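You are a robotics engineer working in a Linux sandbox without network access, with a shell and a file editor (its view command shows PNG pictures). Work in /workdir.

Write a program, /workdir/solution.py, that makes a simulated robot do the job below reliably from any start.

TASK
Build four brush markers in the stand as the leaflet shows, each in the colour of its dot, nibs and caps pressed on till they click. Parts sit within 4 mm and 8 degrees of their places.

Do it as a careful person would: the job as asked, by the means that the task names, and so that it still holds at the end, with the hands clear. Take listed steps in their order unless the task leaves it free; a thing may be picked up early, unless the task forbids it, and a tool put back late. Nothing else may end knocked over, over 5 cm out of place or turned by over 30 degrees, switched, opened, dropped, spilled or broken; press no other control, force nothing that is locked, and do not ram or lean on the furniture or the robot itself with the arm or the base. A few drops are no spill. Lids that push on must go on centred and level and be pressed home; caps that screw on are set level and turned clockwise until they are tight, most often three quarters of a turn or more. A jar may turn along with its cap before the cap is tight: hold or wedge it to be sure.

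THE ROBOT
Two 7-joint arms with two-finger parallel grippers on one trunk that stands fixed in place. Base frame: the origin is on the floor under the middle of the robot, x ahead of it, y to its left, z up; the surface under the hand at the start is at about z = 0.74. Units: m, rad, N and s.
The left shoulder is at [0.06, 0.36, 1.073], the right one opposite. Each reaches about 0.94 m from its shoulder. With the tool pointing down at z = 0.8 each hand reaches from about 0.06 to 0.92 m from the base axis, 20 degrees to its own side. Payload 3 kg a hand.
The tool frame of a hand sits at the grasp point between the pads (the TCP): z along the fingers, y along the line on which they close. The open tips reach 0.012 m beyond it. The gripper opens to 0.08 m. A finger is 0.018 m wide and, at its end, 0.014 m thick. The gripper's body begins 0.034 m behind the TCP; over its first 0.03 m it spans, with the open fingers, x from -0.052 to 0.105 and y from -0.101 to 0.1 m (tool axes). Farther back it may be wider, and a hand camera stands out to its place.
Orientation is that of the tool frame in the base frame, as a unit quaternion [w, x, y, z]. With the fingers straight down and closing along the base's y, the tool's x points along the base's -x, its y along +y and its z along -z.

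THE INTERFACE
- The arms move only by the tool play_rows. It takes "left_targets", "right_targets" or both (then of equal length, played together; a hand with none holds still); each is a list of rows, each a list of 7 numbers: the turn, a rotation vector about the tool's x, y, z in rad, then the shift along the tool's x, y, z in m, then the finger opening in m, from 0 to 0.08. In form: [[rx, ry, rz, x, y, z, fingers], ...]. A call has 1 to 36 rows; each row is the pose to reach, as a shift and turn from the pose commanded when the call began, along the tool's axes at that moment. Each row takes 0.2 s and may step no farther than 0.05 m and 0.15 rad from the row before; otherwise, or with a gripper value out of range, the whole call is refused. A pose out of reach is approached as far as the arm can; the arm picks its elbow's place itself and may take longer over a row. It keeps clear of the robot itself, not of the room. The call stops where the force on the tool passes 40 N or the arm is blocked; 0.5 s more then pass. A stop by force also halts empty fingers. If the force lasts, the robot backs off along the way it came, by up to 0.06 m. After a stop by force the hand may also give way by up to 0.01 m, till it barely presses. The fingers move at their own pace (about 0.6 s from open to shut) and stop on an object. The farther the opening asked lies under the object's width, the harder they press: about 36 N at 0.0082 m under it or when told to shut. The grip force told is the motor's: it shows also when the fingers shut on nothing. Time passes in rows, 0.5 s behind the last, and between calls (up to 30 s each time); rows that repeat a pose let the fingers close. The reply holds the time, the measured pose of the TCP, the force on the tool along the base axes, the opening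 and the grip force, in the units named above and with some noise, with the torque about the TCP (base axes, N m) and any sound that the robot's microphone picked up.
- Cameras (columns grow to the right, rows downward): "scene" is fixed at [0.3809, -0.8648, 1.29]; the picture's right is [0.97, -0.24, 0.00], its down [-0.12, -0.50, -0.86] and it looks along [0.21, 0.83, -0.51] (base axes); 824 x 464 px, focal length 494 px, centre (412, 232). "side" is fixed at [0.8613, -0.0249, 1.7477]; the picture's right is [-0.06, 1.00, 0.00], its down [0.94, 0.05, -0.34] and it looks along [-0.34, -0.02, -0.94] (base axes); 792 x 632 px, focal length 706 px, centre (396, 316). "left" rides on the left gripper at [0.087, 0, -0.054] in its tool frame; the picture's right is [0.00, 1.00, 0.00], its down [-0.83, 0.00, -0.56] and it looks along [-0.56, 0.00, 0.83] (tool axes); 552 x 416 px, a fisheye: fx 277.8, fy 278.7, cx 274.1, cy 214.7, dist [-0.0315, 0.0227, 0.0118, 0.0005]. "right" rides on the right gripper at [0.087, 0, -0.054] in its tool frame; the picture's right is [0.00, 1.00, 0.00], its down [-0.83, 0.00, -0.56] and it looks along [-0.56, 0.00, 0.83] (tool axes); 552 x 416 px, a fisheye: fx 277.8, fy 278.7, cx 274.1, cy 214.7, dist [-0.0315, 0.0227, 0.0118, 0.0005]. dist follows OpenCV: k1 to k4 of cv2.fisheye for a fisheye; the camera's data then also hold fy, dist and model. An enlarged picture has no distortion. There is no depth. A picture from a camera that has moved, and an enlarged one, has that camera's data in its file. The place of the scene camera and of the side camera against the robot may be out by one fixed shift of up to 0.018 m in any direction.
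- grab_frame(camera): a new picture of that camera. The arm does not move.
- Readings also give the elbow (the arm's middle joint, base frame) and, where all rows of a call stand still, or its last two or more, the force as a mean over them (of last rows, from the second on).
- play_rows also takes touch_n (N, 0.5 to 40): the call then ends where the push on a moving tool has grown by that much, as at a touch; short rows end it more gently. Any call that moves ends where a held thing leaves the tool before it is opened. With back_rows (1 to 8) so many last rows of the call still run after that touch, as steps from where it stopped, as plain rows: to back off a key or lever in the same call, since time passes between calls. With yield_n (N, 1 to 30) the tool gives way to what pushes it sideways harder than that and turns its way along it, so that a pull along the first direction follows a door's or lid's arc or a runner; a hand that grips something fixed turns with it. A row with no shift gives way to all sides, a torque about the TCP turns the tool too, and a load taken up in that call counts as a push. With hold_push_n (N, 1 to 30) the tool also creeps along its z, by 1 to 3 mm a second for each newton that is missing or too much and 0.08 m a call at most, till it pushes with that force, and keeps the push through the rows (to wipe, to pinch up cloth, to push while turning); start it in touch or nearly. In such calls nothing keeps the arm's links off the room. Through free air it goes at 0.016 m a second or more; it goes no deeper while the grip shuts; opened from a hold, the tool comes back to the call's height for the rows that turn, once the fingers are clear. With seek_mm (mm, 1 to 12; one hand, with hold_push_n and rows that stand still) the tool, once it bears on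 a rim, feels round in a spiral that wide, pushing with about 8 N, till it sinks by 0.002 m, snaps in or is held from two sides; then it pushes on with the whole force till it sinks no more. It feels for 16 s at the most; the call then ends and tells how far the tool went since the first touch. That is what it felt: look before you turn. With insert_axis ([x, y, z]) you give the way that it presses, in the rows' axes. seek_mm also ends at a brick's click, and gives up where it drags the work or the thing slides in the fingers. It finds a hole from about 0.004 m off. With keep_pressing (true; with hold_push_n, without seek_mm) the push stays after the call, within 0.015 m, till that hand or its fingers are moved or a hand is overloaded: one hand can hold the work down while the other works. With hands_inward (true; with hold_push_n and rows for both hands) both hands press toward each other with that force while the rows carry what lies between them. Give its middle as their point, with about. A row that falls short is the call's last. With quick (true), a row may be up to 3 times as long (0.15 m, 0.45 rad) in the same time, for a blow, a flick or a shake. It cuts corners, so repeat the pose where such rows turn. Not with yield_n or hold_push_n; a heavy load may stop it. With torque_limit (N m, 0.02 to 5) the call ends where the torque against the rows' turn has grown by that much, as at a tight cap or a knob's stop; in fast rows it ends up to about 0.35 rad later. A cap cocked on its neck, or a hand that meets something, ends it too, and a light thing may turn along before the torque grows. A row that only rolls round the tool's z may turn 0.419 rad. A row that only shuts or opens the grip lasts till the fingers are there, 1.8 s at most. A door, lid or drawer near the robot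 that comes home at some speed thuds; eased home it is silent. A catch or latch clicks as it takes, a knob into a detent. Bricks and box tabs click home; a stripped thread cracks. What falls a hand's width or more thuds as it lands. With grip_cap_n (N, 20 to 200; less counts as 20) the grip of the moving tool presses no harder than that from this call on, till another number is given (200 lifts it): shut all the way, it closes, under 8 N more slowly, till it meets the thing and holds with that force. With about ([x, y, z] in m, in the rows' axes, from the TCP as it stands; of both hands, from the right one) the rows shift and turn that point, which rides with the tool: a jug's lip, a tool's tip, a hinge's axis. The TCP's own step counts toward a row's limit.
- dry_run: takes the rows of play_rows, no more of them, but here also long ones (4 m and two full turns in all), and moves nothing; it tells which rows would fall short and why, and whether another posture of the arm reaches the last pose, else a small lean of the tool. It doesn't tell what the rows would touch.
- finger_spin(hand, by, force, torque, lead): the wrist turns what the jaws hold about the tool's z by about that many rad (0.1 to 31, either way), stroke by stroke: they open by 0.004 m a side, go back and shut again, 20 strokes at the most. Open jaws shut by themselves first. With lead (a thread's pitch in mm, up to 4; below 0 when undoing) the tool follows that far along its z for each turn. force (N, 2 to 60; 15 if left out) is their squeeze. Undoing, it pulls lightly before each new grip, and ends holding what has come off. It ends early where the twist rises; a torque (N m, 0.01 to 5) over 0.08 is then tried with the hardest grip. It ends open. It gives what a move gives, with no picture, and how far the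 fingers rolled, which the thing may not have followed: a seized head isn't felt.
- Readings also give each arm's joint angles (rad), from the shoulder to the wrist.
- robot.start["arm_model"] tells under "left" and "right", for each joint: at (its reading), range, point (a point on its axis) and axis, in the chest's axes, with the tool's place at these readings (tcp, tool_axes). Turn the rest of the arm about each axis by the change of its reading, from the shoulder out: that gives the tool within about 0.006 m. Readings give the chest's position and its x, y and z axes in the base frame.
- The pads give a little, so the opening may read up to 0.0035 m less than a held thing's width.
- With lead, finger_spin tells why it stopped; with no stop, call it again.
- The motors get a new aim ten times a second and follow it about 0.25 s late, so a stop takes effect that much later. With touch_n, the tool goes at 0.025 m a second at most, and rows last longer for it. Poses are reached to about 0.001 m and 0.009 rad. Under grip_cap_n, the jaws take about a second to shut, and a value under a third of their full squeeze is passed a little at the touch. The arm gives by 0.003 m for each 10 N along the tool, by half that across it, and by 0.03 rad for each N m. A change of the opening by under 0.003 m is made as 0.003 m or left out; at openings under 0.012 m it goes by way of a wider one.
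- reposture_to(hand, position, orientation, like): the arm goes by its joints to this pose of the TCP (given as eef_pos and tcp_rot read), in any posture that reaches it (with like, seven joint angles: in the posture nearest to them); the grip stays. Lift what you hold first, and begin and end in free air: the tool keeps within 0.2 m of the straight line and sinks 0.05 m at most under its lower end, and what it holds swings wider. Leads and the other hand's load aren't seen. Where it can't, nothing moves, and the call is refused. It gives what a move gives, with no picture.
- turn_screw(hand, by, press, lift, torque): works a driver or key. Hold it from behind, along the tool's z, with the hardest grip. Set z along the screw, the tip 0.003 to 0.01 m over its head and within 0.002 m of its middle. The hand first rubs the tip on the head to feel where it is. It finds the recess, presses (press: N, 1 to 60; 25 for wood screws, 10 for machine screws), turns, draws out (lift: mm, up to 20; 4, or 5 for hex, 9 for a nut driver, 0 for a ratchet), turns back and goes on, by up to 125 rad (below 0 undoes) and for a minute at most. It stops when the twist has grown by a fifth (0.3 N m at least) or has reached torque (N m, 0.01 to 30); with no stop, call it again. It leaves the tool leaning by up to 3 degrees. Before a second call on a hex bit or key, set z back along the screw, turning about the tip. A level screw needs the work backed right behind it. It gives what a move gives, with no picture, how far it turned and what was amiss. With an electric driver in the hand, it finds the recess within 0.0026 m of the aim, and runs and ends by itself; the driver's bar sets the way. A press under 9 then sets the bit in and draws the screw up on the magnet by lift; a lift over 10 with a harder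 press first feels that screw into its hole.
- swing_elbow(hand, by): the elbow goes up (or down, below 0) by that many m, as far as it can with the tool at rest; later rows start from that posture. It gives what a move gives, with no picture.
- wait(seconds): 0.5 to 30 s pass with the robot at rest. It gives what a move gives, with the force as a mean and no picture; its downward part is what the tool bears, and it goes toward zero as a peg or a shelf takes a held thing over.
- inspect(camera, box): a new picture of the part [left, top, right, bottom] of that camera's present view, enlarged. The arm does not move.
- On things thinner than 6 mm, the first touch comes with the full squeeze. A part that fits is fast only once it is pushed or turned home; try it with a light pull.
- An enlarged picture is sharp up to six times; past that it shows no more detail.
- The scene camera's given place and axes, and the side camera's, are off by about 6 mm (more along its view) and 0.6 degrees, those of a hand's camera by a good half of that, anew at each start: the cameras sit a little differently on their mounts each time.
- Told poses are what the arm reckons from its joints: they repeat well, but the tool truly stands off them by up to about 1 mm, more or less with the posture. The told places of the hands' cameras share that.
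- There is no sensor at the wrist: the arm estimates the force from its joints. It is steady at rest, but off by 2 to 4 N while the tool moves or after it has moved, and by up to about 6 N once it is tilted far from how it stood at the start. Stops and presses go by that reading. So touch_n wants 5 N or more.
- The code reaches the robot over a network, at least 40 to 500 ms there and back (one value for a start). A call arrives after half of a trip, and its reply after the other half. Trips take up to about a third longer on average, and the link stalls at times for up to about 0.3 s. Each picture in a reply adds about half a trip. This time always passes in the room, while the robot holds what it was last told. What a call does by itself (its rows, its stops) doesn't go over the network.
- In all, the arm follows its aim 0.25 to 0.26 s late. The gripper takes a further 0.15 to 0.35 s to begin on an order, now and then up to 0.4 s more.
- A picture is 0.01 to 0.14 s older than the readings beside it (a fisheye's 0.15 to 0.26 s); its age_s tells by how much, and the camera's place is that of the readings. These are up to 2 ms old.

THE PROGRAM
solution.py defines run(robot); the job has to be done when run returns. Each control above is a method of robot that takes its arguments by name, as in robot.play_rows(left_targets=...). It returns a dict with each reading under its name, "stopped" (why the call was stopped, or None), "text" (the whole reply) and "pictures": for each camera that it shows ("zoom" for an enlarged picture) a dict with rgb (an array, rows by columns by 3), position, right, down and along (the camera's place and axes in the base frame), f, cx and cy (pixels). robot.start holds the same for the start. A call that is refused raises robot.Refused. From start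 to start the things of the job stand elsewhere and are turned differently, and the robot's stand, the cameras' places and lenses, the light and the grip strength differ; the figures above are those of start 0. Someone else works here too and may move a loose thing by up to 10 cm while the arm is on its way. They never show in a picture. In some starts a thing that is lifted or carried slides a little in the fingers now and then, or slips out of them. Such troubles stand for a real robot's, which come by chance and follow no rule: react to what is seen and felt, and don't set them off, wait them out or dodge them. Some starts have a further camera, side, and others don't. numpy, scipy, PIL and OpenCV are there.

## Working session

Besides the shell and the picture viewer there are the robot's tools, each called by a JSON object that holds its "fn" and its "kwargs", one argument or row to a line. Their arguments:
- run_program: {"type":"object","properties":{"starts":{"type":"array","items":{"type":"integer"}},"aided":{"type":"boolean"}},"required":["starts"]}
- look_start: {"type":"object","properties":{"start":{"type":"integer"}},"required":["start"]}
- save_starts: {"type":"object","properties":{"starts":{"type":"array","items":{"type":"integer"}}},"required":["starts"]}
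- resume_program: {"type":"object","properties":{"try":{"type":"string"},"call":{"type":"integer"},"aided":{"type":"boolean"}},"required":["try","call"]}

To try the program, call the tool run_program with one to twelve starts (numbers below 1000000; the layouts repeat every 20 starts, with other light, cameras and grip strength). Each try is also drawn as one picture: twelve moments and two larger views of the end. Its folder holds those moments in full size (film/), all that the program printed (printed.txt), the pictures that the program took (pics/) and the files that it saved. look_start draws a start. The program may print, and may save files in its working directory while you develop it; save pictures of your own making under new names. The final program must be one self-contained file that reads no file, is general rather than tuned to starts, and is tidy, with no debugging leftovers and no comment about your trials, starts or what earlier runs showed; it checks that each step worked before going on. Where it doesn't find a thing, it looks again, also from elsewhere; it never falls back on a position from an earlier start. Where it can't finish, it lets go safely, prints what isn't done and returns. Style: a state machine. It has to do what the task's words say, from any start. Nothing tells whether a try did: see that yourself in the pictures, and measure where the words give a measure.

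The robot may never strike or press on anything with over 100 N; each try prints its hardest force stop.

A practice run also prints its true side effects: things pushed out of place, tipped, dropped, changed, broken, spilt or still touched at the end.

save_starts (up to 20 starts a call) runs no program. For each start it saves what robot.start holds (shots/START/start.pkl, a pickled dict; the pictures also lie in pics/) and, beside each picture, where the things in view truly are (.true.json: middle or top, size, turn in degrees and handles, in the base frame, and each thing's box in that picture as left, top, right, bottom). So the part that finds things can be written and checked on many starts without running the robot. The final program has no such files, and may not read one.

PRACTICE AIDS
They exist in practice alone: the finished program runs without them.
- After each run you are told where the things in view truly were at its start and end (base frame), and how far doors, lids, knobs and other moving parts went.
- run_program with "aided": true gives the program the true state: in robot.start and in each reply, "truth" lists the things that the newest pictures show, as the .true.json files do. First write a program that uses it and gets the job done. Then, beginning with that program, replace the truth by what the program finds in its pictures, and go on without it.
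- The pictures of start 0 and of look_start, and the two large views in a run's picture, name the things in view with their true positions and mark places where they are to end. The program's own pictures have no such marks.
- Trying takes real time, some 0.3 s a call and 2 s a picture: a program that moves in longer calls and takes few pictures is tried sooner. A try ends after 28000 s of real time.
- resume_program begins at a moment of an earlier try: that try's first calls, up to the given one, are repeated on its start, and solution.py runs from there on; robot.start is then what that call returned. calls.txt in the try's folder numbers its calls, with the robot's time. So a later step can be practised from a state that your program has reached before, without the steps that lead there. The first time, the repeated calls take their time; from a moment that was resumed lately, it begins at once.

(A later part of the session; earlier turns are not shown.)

View /workdir/out/a.jpg

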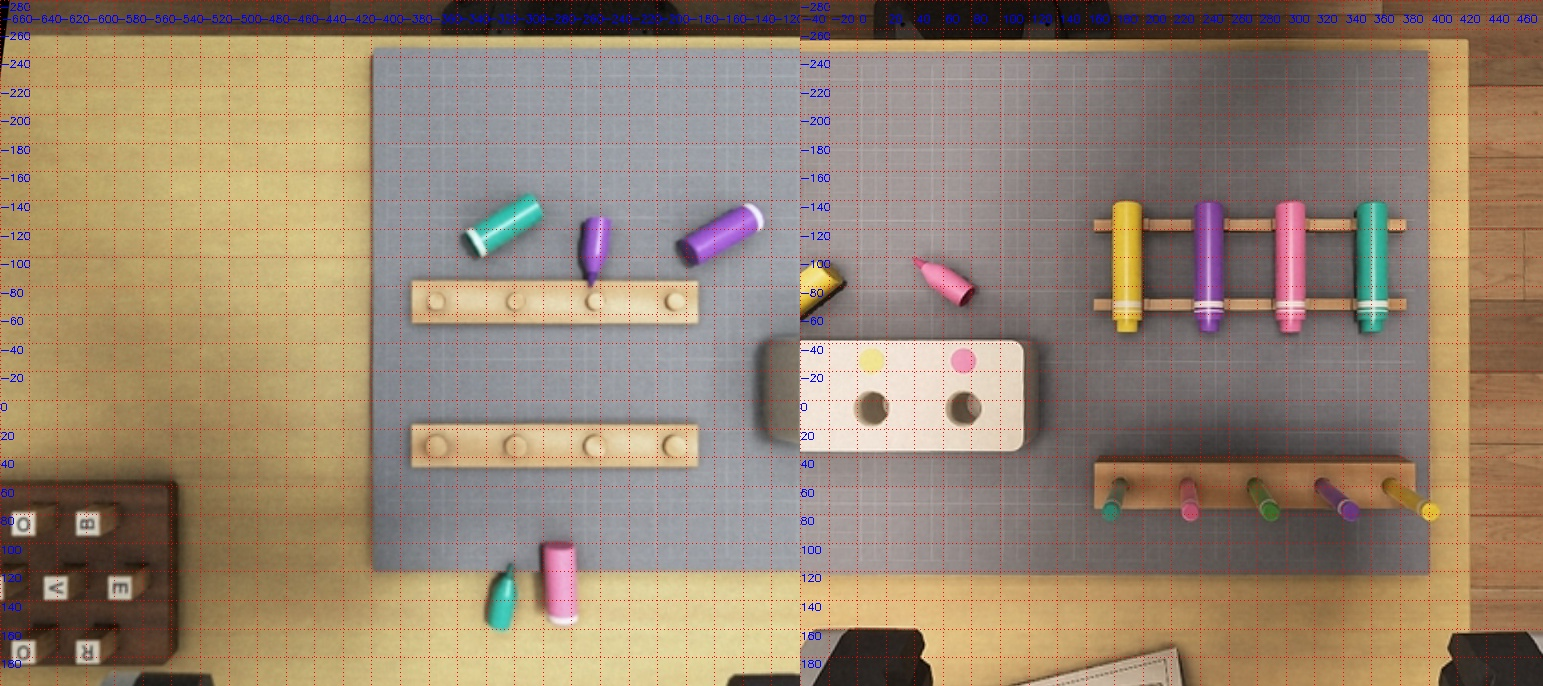

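```bash
cd /workdir; ls -la . src dev runs | head -120; wc src/*
```

```text
.:
total 52
drwxr-xr-x  9 agent agent 4096 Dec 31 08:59 .
drwxr-xr-x 22 root  root  4096 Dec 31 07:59 ..
drwxr-xr-x  2 agent agent 4096 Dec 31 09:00 dev
drwxr-xr-x  2 agent agent 4096 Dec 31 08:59 out
drwxr-xr-x  2 agent agent 4096 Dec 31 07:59 pics
drwxr-xr-x 10 agent agent 4096 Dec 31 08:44 runs
drwxr-xr-x 26 agent agent 4096 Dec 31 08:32 shots
-rw-r--r--  1 agent agent 8741 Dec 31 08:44 solution.py
drwxr-xr-x  2 agent agent 4096 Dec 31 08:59 src
drwxr-xr-x  3 agent agent 4096 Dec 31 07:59 start0

dev:
total 72
drwxr-xr-x 2 agent agent 4096 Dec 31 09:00 .
drwxr-xr-x 9 agent agent 4096 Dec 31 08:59 ..
-rw-r--r-- 1 agent agent 6195 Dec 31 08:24 base.py
-rw-r--r-- 1 agent agent  766 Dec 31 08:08 e1.py
-rw-r--r-- 1 agent agent 2195 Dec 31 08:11 e2.py
-rw-r--r-- 1 agent agent 3355 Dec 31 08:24 e3.py
-rw-r--r-- 1 agent agent 2545 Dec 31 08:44 e4.py
-rw-r--r-- 1 agent agent 1114 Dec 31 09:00 lib.py
-rwxr-xr-x 1 agent agent  677 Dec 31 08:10 m.py
-rw-r--r-- 1 agent agent 2129 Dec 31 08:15 meas.py
-rw-r--r-- 1 agent agent 2443 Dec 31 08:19 meas2.py
-rw-r--r-- 1 agent agent  905 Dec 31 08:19 meas3.py
-rw-r--r-- 1 agent agent  917 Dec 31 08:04 mont.py
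-rw-r--r-- 1 agent agent  920 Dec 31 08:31 o1.py
-rw-r--r-- 1 agent agent  609 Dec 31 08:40 o2.py
-rw-r--r-- 1 agent agent 1083 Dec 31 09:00 t1.py
-rw-r--r-- 1 agent agent  619 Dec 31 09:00 t2.py

runs:
total 40
drwxr-xr-x 10 agent agent 4096 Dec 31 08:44 .
drwxr-xr-x  9 agent agent 4096 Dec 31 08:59 ..
drwxr-xr-x  4 agent agent 4096 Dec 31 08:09 002_start0
drwxr-xr-x  4 agent agent 4096 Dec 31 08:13 003_start0
drwxr-xr-x  4 agent agent 4096 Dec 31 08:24 004_start0
drwxr-xr-x  4 agent agent 4096 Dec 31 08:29 005_start0
drwxr-xr-x  4 agent agent 4096 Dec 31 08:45 007_start14
drwxr-xr-x  4 agent agent 4096 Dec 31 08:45 007_start5
drwxr-xr-x  4 agent agent 4096 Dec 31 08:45 007_start6
drwxr-xr-x  4 agent agent 4096 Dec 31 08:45 007_start9

src:
total 32
drwxr-xr-x 2 agent agent  4096 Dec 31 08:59 .
drwxr-xr-x 9 agent agent  4096 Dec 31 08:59 ..
-rw-r--r-- 1 agent agent  3662 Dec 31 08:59 10_geometry.py
-rw-r--r-- 1 agent agent  6598 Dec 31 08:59 20_kit.py
-rw-r--r-- 1 agent agent 11460 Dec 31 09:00 30_vision.py
  120   465  3662 src/10_geometry.py
  143   813  6598 src/20_kit.py
  253  1412 11460 src/30_vision.py
  516  2690 21720 total
```

```bash
cd /workdir; cat src/10_geometry.py src/20_kit.py
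```

```text
"""Builds four brush markers in their stand: barrels, cartridges, nibs, caps.

The hand cameras are calibrated on the stand. Parts are found by colour and
measured by their outlines. A lying part is taken with the hand leaning toward
its lower end, so that a quarter turn of the hand stands it upright and leaves
the camera looking at the joint from the side. A part that can't be taken that
way is first laid down on a free patch of the board.
"""
from collections import namedtuple
from functools import cached_property
from itertools import permutations, product

import cv2
import numpy as np
from scipy.optimize import least_squares
from scipy.spatial.transform import Rotation

# ---------------------------------------------------------------- geometry

X, Y, Z = np.eye(3)
MM = 0.001


def norm(v):
    return np.linalg.norm(v, axis=-1)


def unit(v):
    return v / np.maximum(norm(v), 1e-12)[..., None]


def ramp(value, zero, one):
    return np.clip((value - zero) / (one - zero), 0, 1)


def turn(axis, degrees):
    return Rotation.from_rotvec(axis * np.radians(degrees)).as_matrix()


def degrees_between(a, b):
    return np.degrees(np.arctan2(norm(np.cross(a, b)), a @ b))


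def turn_onto(a, b):
    """The shortest turn that brings direction a onto direction b."""
    return turn(unit(np.cross(a, b)), degrees_between(a, b))


def across(axis):
    """Two directions at right angles to the axis and to each other."""
    first = unit(np.cross(axis, Z if abs(axis[2]) < 0.9 else X))
    return first, np.cross(axis, first)


def direction(azimuth, rise=0.0):
    return turn(Z, azimuth) @ turn(Y, -rise) @ X


def steps(low, high, pitch):
    return np.linspace(low, high, int(np.ceil(abs(high - low) / pitch - 1e-9)) + 1)


class Frame:
    """A position p with axes R. Calling it maps points out of the frame."""

    def __init__(self, p=(0, 0, 0), R=None):
        self.p = np.array(p, float)
        self.R = np.eye(3) if R is None else R

    @classmethod
    def from_vector(cls, v):
        return cls(v[:3], Rotation.from_rotvec(v[3:6]).as_matrix())

    def __call__(self, points):
        return np.asarray(points) @ self.R.T + self.p

    def __mul__(self, other):
        return Frame(self(other.p), self.R @ other.R)

    def local(self, points):
        return (np.asarray(points) - self.p) @ self.R

    def inverse(self):
        return Frame(-self.p @ self.R, self.R.T)

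    def shifted(self, by):
        return Frame(self.p + by, self.R)

    def rotvec(self):
        return Rotation.from_matrix(self.R).as_rotvec()

    def toward(self, other, share):
        step = self.inverse() * other
        return self * Frame.from_vector(np.r_[step.p, step.rotvec()] * share)


class Box:
    """A block given by its x, y and z ranges in a frame, in mm."""

    def __init__(self, frame, *ranges):
        low, high = np.sort(np.array(ranges, float) * MM).T
        self.frame = frame * Frame((low + high) / 2)
        self.half = (high - low) / 2

    def distance(self, points):
        excess = abs(self.frame.local(points)) - self.half
        return norm(np.maximum(excess, 0)) + np.minimum(excess.max(-1), 0)

    def corners(self):
        return self.frame(np.array(list(product((-1, 1), repeat=3))) * self.half)

    def hides(self, eye, points):
        """Whether the block lies between the eye and each of the points."""
        start = self.frame.local(eye)
        way = self.frame.local(points) - start + 1e-12
        a, b = (-self.half - start) / way, (self.half - start) / way
        enter, leave = np.minimum(a, b).max(-1), np.maximum(a, b).min(-1)
        return (enter < leave) & (enter < 1) & (leave > 0)


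# ----------------------------------------------------------------- the kit

class Shape:
    """A turned part. Stations run along its axis, from the end that goes down.

    outline: (station, radius) pairs; bands: the stations of its white rings;
    seat: how high its lower end sits over the stand's top. All given in mm.
    """

    def __init__(self, name, outline, bands, seat):
        self.name = name
        self.stations, self.radii = np.array(outline, float).T * MM
        self.bands = np.array(bands, float).reshape(-1, 2) * MM
        self.seat = seat * MM
        self.length = self.stations[-1]
        self.radius = self.radii.max()

    def radius_at(self, station):
        return np.interp(station, self.stations, self.radii)


BARREL = Shape("barrel", [(0, 8.5), (1.5, 9.8), (78, 9.8), (78.01, 6.8), (85, 6.8), (86, 6.2)],
               [(65.5, 69.5), (71.3, 72.5)], -36)
CARTRIDGE = Shape("cartridge", [(0, 4), (1, 4.9), (87, 4.9), (88, 4)], [(4, 8), (80, 84)], -24)
NIB = Shape("nib", [(0, 8.5), (24, 8.5), (36, 3.3), (36.01, 2.8), (41, 2.3), (47, 0.3)], [], 42)
CAP = Shape("cap", [(0, 10.5), (49.5, 10.5), (51, 9.3)], [(1, 5)], 42)
SHAPES = (BARREL, CARTRIDGE, NIB, CAP)

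# Hue, how far it may stray (degrees), and the saturation that a part shows at least.
COLOURS = {"pink": (335, 22, 0.3), "yellow": (51, 12, 0.6),
           "teal": (170, 28, 0.35), "purple": (272, 22, 0.35)}

# The stand's frame: origin on its top amid the holes, y along them, dots on the -x side.
HOLES = np.outer([-1.5, -0.5, 0.5, 1.5], Y) * 58 * MM
HOLE_RADIUS = 11.4 * MM
DOT_RADIUS = 8 * MM
TOP_DOTS = HOLES - 30 * MM * X
FRONT_DOTS = HOLES - 43 * MM * X - 22.4 * MM * Z
STAND = ((-43, 27), (-125, 125), (-44, 0))
BOARD_TOP = -44 * MM
TABLE_TOP = -56 * MM


class Body:
    """A shape somewhere in space: its lower end and the direction to its top."""

    def __init__(self, shape, foot, axis):
        self.shape = shape
        self.foot = np.array(foot, float)
        self.axis = unit(np.array(axis, float))

    @classmethod
    def around(cls, shape, middle, axis):
        return cls(shape, middle - unit(axis) * shape.length / 2, axis)

    @property
    def middle(self):
        return self.at(self.shape.length / 2)

    def at(self, station):
        return self.foot + np.multiply.outer(station, self.axis)

    def moved(self, frame):
        return Body(self.shape, frame(self.foot), frame.R @ self.axis)

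    def apart(self, other):
        """How far the ends of the two bodies are from each other at most."""
        ends = np.array([0, self.shape.length])
        return norm(self.at(ends) - other.at(ends)).max()

    def rings(self, stations, count=16):
        angles = np.linspace(0, 2 * np.pi, count, endpoint=False)
        ring = np.stack([np.cos(angles), np.sin(angles)], 1) @ across(self.axis)
        return self.at(stations)[:, None] + np.multiply.outer(self.shape.radius_at(stations), ring)

    def surface(self):
        return self.rings(steps(0, self.shape.length, 6 * MM), 12).reshape(-1, 3)

    def distance(self, points):
        offset = points - self.foot
        station = offset @ self.axis
        side = np.sqrt(abs((offset ** 2).sum(-1) - station ** 2)) - self.shape.radius_at(station)
        end = np.maximum(-station, station - self.shape.length)
        return (np.hypot(np.maximum(side, 0), np.maximum(end, 0))
                + np.minimum(np.maximum(side, end), 0))

    def hides(self, eye, points):
        """Whether the body lies between the eye and each of the points."""
        back = unit(eye - points)
        nearest = ((self.middle - points) * back).sum(-1)
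        reach = np.maximum(nearest[:, None] + steps(-0.04, 0.04, 2 * MM), 0)
        return self.distance(points[:, None] + back[:, None] * reach[..., None]).min(1) < -0.2 * MM

    def contour(self, eye, pitch=2 * MM):
        """Where its colour ends as seen from the eye: points, tangents, outward directions."""
        shape, axis = self.shape, self.axis
        height = (eye - self.foot) @ axis
        toward = eye - self.at(height)
        span = max(norm(toward), 1e-6)
        toward = toward / span
        side = np.cross(axis, toward)
        stations = np.r_[0, shape.stations, shape.length]
        radii = np.r_[0, shape.radii, 0]
        faces = unit(np.stack([np.diff(stations), -np.diff(radii)], 1))
        pieces = []

        def circle(radius):
            angles = steps(-np.pi, np.pi, 0.75 * pitch / radius)[:-1]
            return np.outer(np.cos(angles), toward) + np.outer(np.sin(angles), side)

        def facing(points, normals):
            return (unit(eye - points) * normals).sum(1)

        for i, (outward, upward) in enumerate(faces):
            cosine = (radii[i] - (height - stations[i]) * upward / max(outward, 1e-6)) / span
            if stations[i + 1] - stations[i] > 3 * MM and abs(cosine) < 1:
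                along = steps(stations[i] + MM, stations[i + 1] - MM, pitch)
                for low, high in shape.bands:
                    along = along[(along < low - MM) | (along > high + MM)]
                for sign in (-1, 1):
                    spoke = cosine * toward + sign * np.sqrt(1 - cosine ** 2) * side
                    points = self.at(along) + np.outer(shape.radius_at(along), spoke)
                    pieces.append(np.broadcast_arrays(points, outward * axis - upward * spoke,
                                                      outward * spoke + upward * axis))
            if i and radii[i] > MM:
                spokes = circle(radii[i])
                points = self.at(stations[i]) + radii[i] * spokes
                below, above = (face[0] * spokes + face[1] * axis for face in faces[i - 1:i + 1])
                convex = faces[i - 1, 0] * upward > faces[i - 1, 1] * outward
                rim = convex & (facing(points, below) * facing(points, above) < 0)
                weights = abs(facing(points, above))[:, None], abs(facing(points, below))[:, None]
                pieces.append((points[rim], np.cross(axis, spokes)[rim],
                               unit(below * weights[0] + above * weights[1])[rim]))
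        for band in shape.bands:
            for station, sign in zip(band, (1, -1)):
                spokes = circle(shape.radius)
                points = self.at(station) + shape.radius * spokes
                front = facing(points, spokes) > 0.35
                pieces.append(np.broadcast_arrays(points[front], np.cross(axis, spokes)[front],
                                                  sign * axis))
        return [np.vstack(column) for column in zip(*pieces)]
```

```bash
cd /workdir; cat src/30_vision.py; cat dev/lib.py
```

```text
# ------------------------------------------------------------------ vision

def camera_frame(picture):
    axes = np.stack([picture[name] for name in ("right", "down", "along")], 1)
    return Frame(picture["position"], Rotation.from_matrix(axes).as_matrix())


def sample(image, pixels):
    pixels = np.clip(np.atleast_2d(pixels), -9999, 9999).astype(np.float32)
    if pixels.ndim == 2:
        return sample(image, pixels[None])[0]
    return cv2.remap(image, pixels, None, cv2.INTER_LINEAR)


class View:
    """A picture without distortion, with the camera's place and what blocks its sight."""

    def __init__(self, picture, correction=Frame(), balance=1.0):
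        self.rgb = (picture["rgb"] / balance).astype(np.float32)
        self.told = camera_frame(picture)
        self.camera = self.told * correction
        self.f = picture["f"]
        self.centre = np.array([picture["cx"], picture["cy"]]) - 0.5
        self.size = np.array(self.rgb.shape[1::-1])
        self.tool = None
        self.blinds = []
        self.likenesses = {}

    @cached_property
    def smooth(self):
        return cv2.GaussianBlur(self.rgb, (0, 0), 0.8)

    @cached_property
    def hsv(self):
        """Hue, saturation and value; the saturation of nearly black pixels is played down."""
        return cv2.split(cv2.cvtColor(self.smooth + 4, cv2.COLOR_RGB2HSV))

    def likeness(self, colour):
        """For each pixel, from 0 to 1, how much it looks like a part of this colour."""
        if colour not in self.likenesses:
            hue, stray, least = COLOURS[colour]
            off = abs((self.hsv[0] - hue + 180) % 360 - 180)
            self.likenesses[colour] = (ramp(off, 1.3 * stray, 0.7 * stray)
                                       * ramp(self.hsv[1], least - 0.12, least + 0.08))
        return self.likenesses[colour]

    def project(self, points, camera=None):
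        local = (camera or self.camera).local(points)
        return self.centre + self.f * local[..., :2] / np.maximum(local[..., 2:], 1e-3)

    def cast(self, pixel, height):
        """The point at that height which the pixel shows."""
        ray = self.camera.R @ np.r_[(pixel - self.centre) / self.f, 1]
        return self.camera.p + ray * (height - self.camera.p[2]) / min(ray[2], -1e-3)

    def scale(self, point):
        """Pixels to the metre at that point."""
        return self.f / max(self.camera.local(point)[2], 0.02)

    def shows(self, points, solids=(), border=3):
        pixels = self.project(points)
        seen = ((pixels > border) & (pixels < self.size - 1 - border)).all(-1)
        for solid in [*self.blinds, *solids]:
            seen[seen] = ~solid.hides(self.camera.p, points[seen])
        return seen

    def normals(self, points, tangents, outward=None):
        pixels = self.project(points)
        normals = unit(self.project(points + 1e-4 * tangents) - pixels)[:, ::-1] * [1, -1]
        if outward is not None:
            normals *= np.sign(((self.project(points + 1e-4 * outward) - pixels)
                                * normals).sum(1, keepdims=True))
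        return pixels, normals

    def edges(self, pixels, normals, reach, colour=None):
        """The best edge within reach along each normal, and whether there is one.

        With a colour, it has to be an edge at which that colour ends.
        """
        count = int(2 * reach) + 7
        offsets = np.arange(-count, count + 1) / 2
        lines = pixels[:, None] + normals[:, None] * offsets[:, None]
        shades = sample(self.smooth, lines)
        slope = norm(shades[:, 8:-4] - shades[:, 4:-8])
        offsets = offsets[6:-6]
        merit = slope / (slope + 15) * (1 - 0.3 * (offsets / reach) ** 2)
        if colour:
            like = sample(self.likeness(colour), lines)
            inside = np.maximum(like[:, :-12], like[:, 3:-9])
            merit *= np.maximum(inside - 0.85 * like[:, 12:], 0)
        peak = (slope[:, 1:-1] >= slope[:, :-2]) & (slope[:, 1:-1] >= slope[:, 2:])
        merit = merit[:, 1:-1] * peak
        rows, best = np.arange(len(pixels)), merit.argmax(1)
        before, at, after = (slope[rows, best + k] for k in range(3))
        shift = np.clip((before - after) / np.minimum(before - 2 * at + after, -1e-6), -1, 1) / 4
        found = (merit[rows, best] > 0.13) & (at > 5)
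        return pixels + normals * (offsets[best + 1] + shift)[:, None], found

    def plan(self, image, frame, xs, ys):
        """The image as seen on the x-y plane of a frame: rows along x, columns along y."""
        grid = np.stack(np.meshgrid(xs, ys, [0], indexing="ij"), -1)[:, :, 0]
        return sample(image, self.project(frame(grid)))


def correlate(image, pattern):
    return cv2.matchTemplate(image, pattern, cv2.TM_CCORR)


def match_on_plane(view, image, plane, spans, pattern, pitch, yaws):
    """Where a pattern fits best on a level plane: (correlation, frame at its middle)."""
    xs, ys = (np.arange(-span, span, pitch) for span in spans)
    middle = (np.array(pattern.shape) - 1) / 2 * pitch
    mean = np.full(pattern.shape, 1 / pattern.size, np.float32)
    pattern = (pattern - pattern.mean()) / pattern.std() * mean
    best = (-1, plane)
    for yaw in yaws:
        frame = plane * Frame(R=turn(Z, yaw))
        plan = view.plan(image, frame, xs, ys)
        variance = correlate(plan ** 2, mean) - correlate(plan, mean) ** 2
        fit = correlate(plan, pattern) / np.sqrt(variance + 0.003)
        row, column = np.unravel_index(fit.argmax(), fit.shape)
        if fit[row, column] > best[0]:
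            best = (fit[row, column], frame * Frame([xs[row] + middle[0], ys[column] + middle[1], 0]))
    return best


def spot_stand(view, plane, spans, yaws):
    """A first guess at the stand, a pale block with four dark holes: (correlation, frame)."""
    pitch = 3 * MM
    grid = np.stack(np.meshgrid(np.arange(-18, 19), np.arange(-46, 47), [0], indexing="ij"), -1)
    grid = grid[:, :, 0] * pitch
    pattern = Box(Frame(), *STAND).distance(grid) <= 0
    for centres, radius in ((HOLES, HOLE_RADIUS), (TOP_DOTS, DOT_RADIUS)):
        pattern &= norm(grid[:, :, None] - centres).min(-1) > radius
    pattern = cv2.GaussianBlur(pattern.astype(np.float32), (0, 0), 1)
    return match_on_plane(view, view.smooth.min(2) / 255, plane, spans, pattern, pitch, yaws)


def stand_lines(eye):
    """The stand's sharp lines that face the eye, in its frame: points and tangents."""
    angles = np.linspace(0, 2 * np.pi, 24, endpoint=False)
    circles = [(TOP_DOTS, DOT_RADIUS, Z), (HOLES, HOLE_RADIUS, Z), (FRONT_DOTS, DOT_RADIUS, -X)]
    pieces = []
    for centres, radius, normal in circles:
        spokes = np.stack([np.cos(angles), np.sin(angles)], 1) @ across(normal)
        pieces += [(centre + radius * spokes, np.cross(normal, spokes))
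                   for centre in centres if unit(eye - centre) @ normal > 0.3]
    xs, ys, _ = np.array(STAND) * MM
    for x in xs:
        pieces.append(np.broadcast_arrays(x * X + np.outer(steps(*ys * 0.9, 8 * MM), Y), Y))
    for y in ys:
        pieces.append(np.broadcast_arrays(y * Y + np.outer(steps(*xs * 0.6, 4 * MM), X), X))
    return [np.vstack(column) for column in zip(*pieces)]


def solve(misses, doubts, v, outlier, noise):
    """A Gauss-Newton step on robustly weighted misses and plainly weighted doubts."""
    def both(v):
        return np.r_[misses(v) / noise, doubts(v)]

    value = both(v)
    slopes = np.stack([(both(v + 1e-6 * e) - value) / 1e-6 for e in np.eye(len(v))], 1)
    count = len(value) - len(doubts(v))
    change = np.zeros(len(v))
    weights = np.ones(len(value))
    for _ in range(8):
        weights[:count] = 1 / (1 + ((value + slopes @ change)[:count] * noise / outlier) ** 2)
        change = -np.linalg.solve(slopes.T * weights @ slopes, slopes.T * weights @ value)
    return v + change


def match_stand(view, stand, slack, solids=()):
    """Finds edges near the stand's lines.

    Gives their misses (m) as a function of stand and camera, and how many were looked for.
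    """
    points, tangents = stand_lines(stand.local(view.camera.p))
    seen = view.shows(stand(points), solids)
    pixels, normals = view.normals(stand(points), tangents @ stand.R.T)
    scale = view.scale(stand.p)
    edges, found = view.edges(pixels, normals, max(slack * scale, 1.5))

    def misses(stand, camera=None):
        return ((view.project(stand(points), camera) - edges) * normals).sum(1)[seen & found] / scale

    return misses, seen.sum()


def fit_stand(view, guess, solids=()):
    """The stand near a guess as this view shows it, and the share of its lines that was met."""
    _, guess = spot_stand(view, guess, (0.09, 0.17), (-3, 0, 3))

    def stand(v):
        return guess * Frame.from_vector(np.r_[v[:3], 0, 0, v[3]])

    v = np.zeros(4)
    for slack in np.array([4, 4, 3, 2, 1.5, 1]) * MM:
        misses, count = match_stand(view, stand(v), slack, solids)
        v = solve(lambda v: misses(stand(v)), lambda v: v / 0.05, v, slack / 3, MM)
    return stand(v), (abs(misses(stand(v))) < 0.7 * MM).sum() / max(count, 80)


def calibrate(views, stands):
    """From one camera's views and the stand as each shows it: the true stand and camera mount."""
    matches = [match_stand(view, stand, MM)[0] for view, stand in zip(views, stands)]

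    def unpack(v):
        return stands[0] * Frame.from_vector(np.r_[v[:3], 0, 0, v[3]]), Frame.from_vector(v[4:])

    def misses(v):
        stand, mount = unpack(v)
        return np.concatenate([match(stand, view.told * mount)
                               for view, match in zip(views, matches)])

    v = np.zeros(10)
    for outlier in np.array([20, 5, 1, 0.5]) * MM:
        v = solve(misses, lambda v: v / np.r_[[0.1] * 4, [0.005] * 6], v, outlier, MM)
    return unpack(v)


def fit_body(views, body, colour, doubts, solids=(), slacks=(4, 4, 3, 2, 1.5, 1, 0.6)):
    """Fits a body's contour to the views; doubts(body) tells how unlikely a place is.

    Gives the body and, for each view, the share of its contour that was met there.
    """
    def varied(v):
        return Body.around(body.shape, body.middle + v[:3], body.axis + v[3:] @ across(body.axis))

    def misses_by_view(v):
        new = varied(v)
        R = turn_onto(body.axis, new.axis)
        return [((view.project(new.foot + (points - body.foot) @ R.T) - edges) * normals).sum(1)
                / view.scale(body.middle) for view, points, edges, normals in matches]

    for slack in np.array(slacks) * MM:
        matches, counts = [], []
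        for view in views:
            points, tangents, outward = body.contour(view.camera.p)
            seen = view.shows(points, [body, *solids])
            pixels, normals = view.normals(points, tangents, outward)
            reach = max(slack * view.scale(body.middle), 1.5)
            edges, found = view.edges(pixels, normals, reach, colour)
            matches.append((view, *(a[seen & found] for a in (points, edges, normals))))
            counts.append(max(seen.sum(), 25))
        pixel = 1 / min(view.scale(body.middle) for view in views)
        v = solve(lambda v: np.concatenate(misses_by_view(v)),
                  lambda v: np.r_[doubts(varied(v)), v[:3] / slack / 3, v[3:] * 0.008 / slack],
                  np.zeros(5), max(slack / 4, pixel / 2), max(slack / 4, pixel))
        met = [(abs(m) < 0.4 * MM + 0.7 * pixel).sum() for m in misses_by_view(v)]
        body = varied(v)
    return body, np.divide(met, counts)


import glob,pickle,time,sys,json,os
for _f in sorted(glob.glob('/workdir/src/*.py')): exec(compile(open(_f).read(),_f,'exec'))
np.set_printoptions(precision=4,suppress=True,linewidth=170)
def L(run,tag): return pickle.load(open(f'{run}/{tag}.pkl','rb'))
def truth(run): return {t['name']:t for t in pickle.load(open(f'{run}/start.pkl','rb'))['truth']}
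def true_origin(run): return np.array(truth(run)['yellow ink cartridge']['centre'])-[.7,.281,.8]+[.648,-.08,.796]
def tile(ims,cols,path='out/a.jpg',h=None):
    if h: ims=[cv2.resize(np.clip(i,0,255).astype(np.uint8),(int(i.shape[1]*h/i.shape[0]),h),interpolation=cv2.INTER_AREA) for i in ims]
    rows=[np.hstack(ims[i:i+cols]) for i in range(0,len(ims),cols)]; W=max(r.shape[1] for r in rows)
    cv2.imwrite(path,np.clip(np.vstack([np.pad(r,((0,0),(0,W-r.shape[1]),(0,0))) for r in rows]),0,255).astype(np.uint8)[...,::-1])
def cal(run,h): return [Frame(*f) for f in pickle.load(open('out/cal.pkl','rb'))[run,h]]
def V(run,tag,h=None):
    h=h or ('left' if 'left' in tag or tag in('rack','holder') else 'right')
    return View(L(run,tag)[0],cal(run,h)[1])
```

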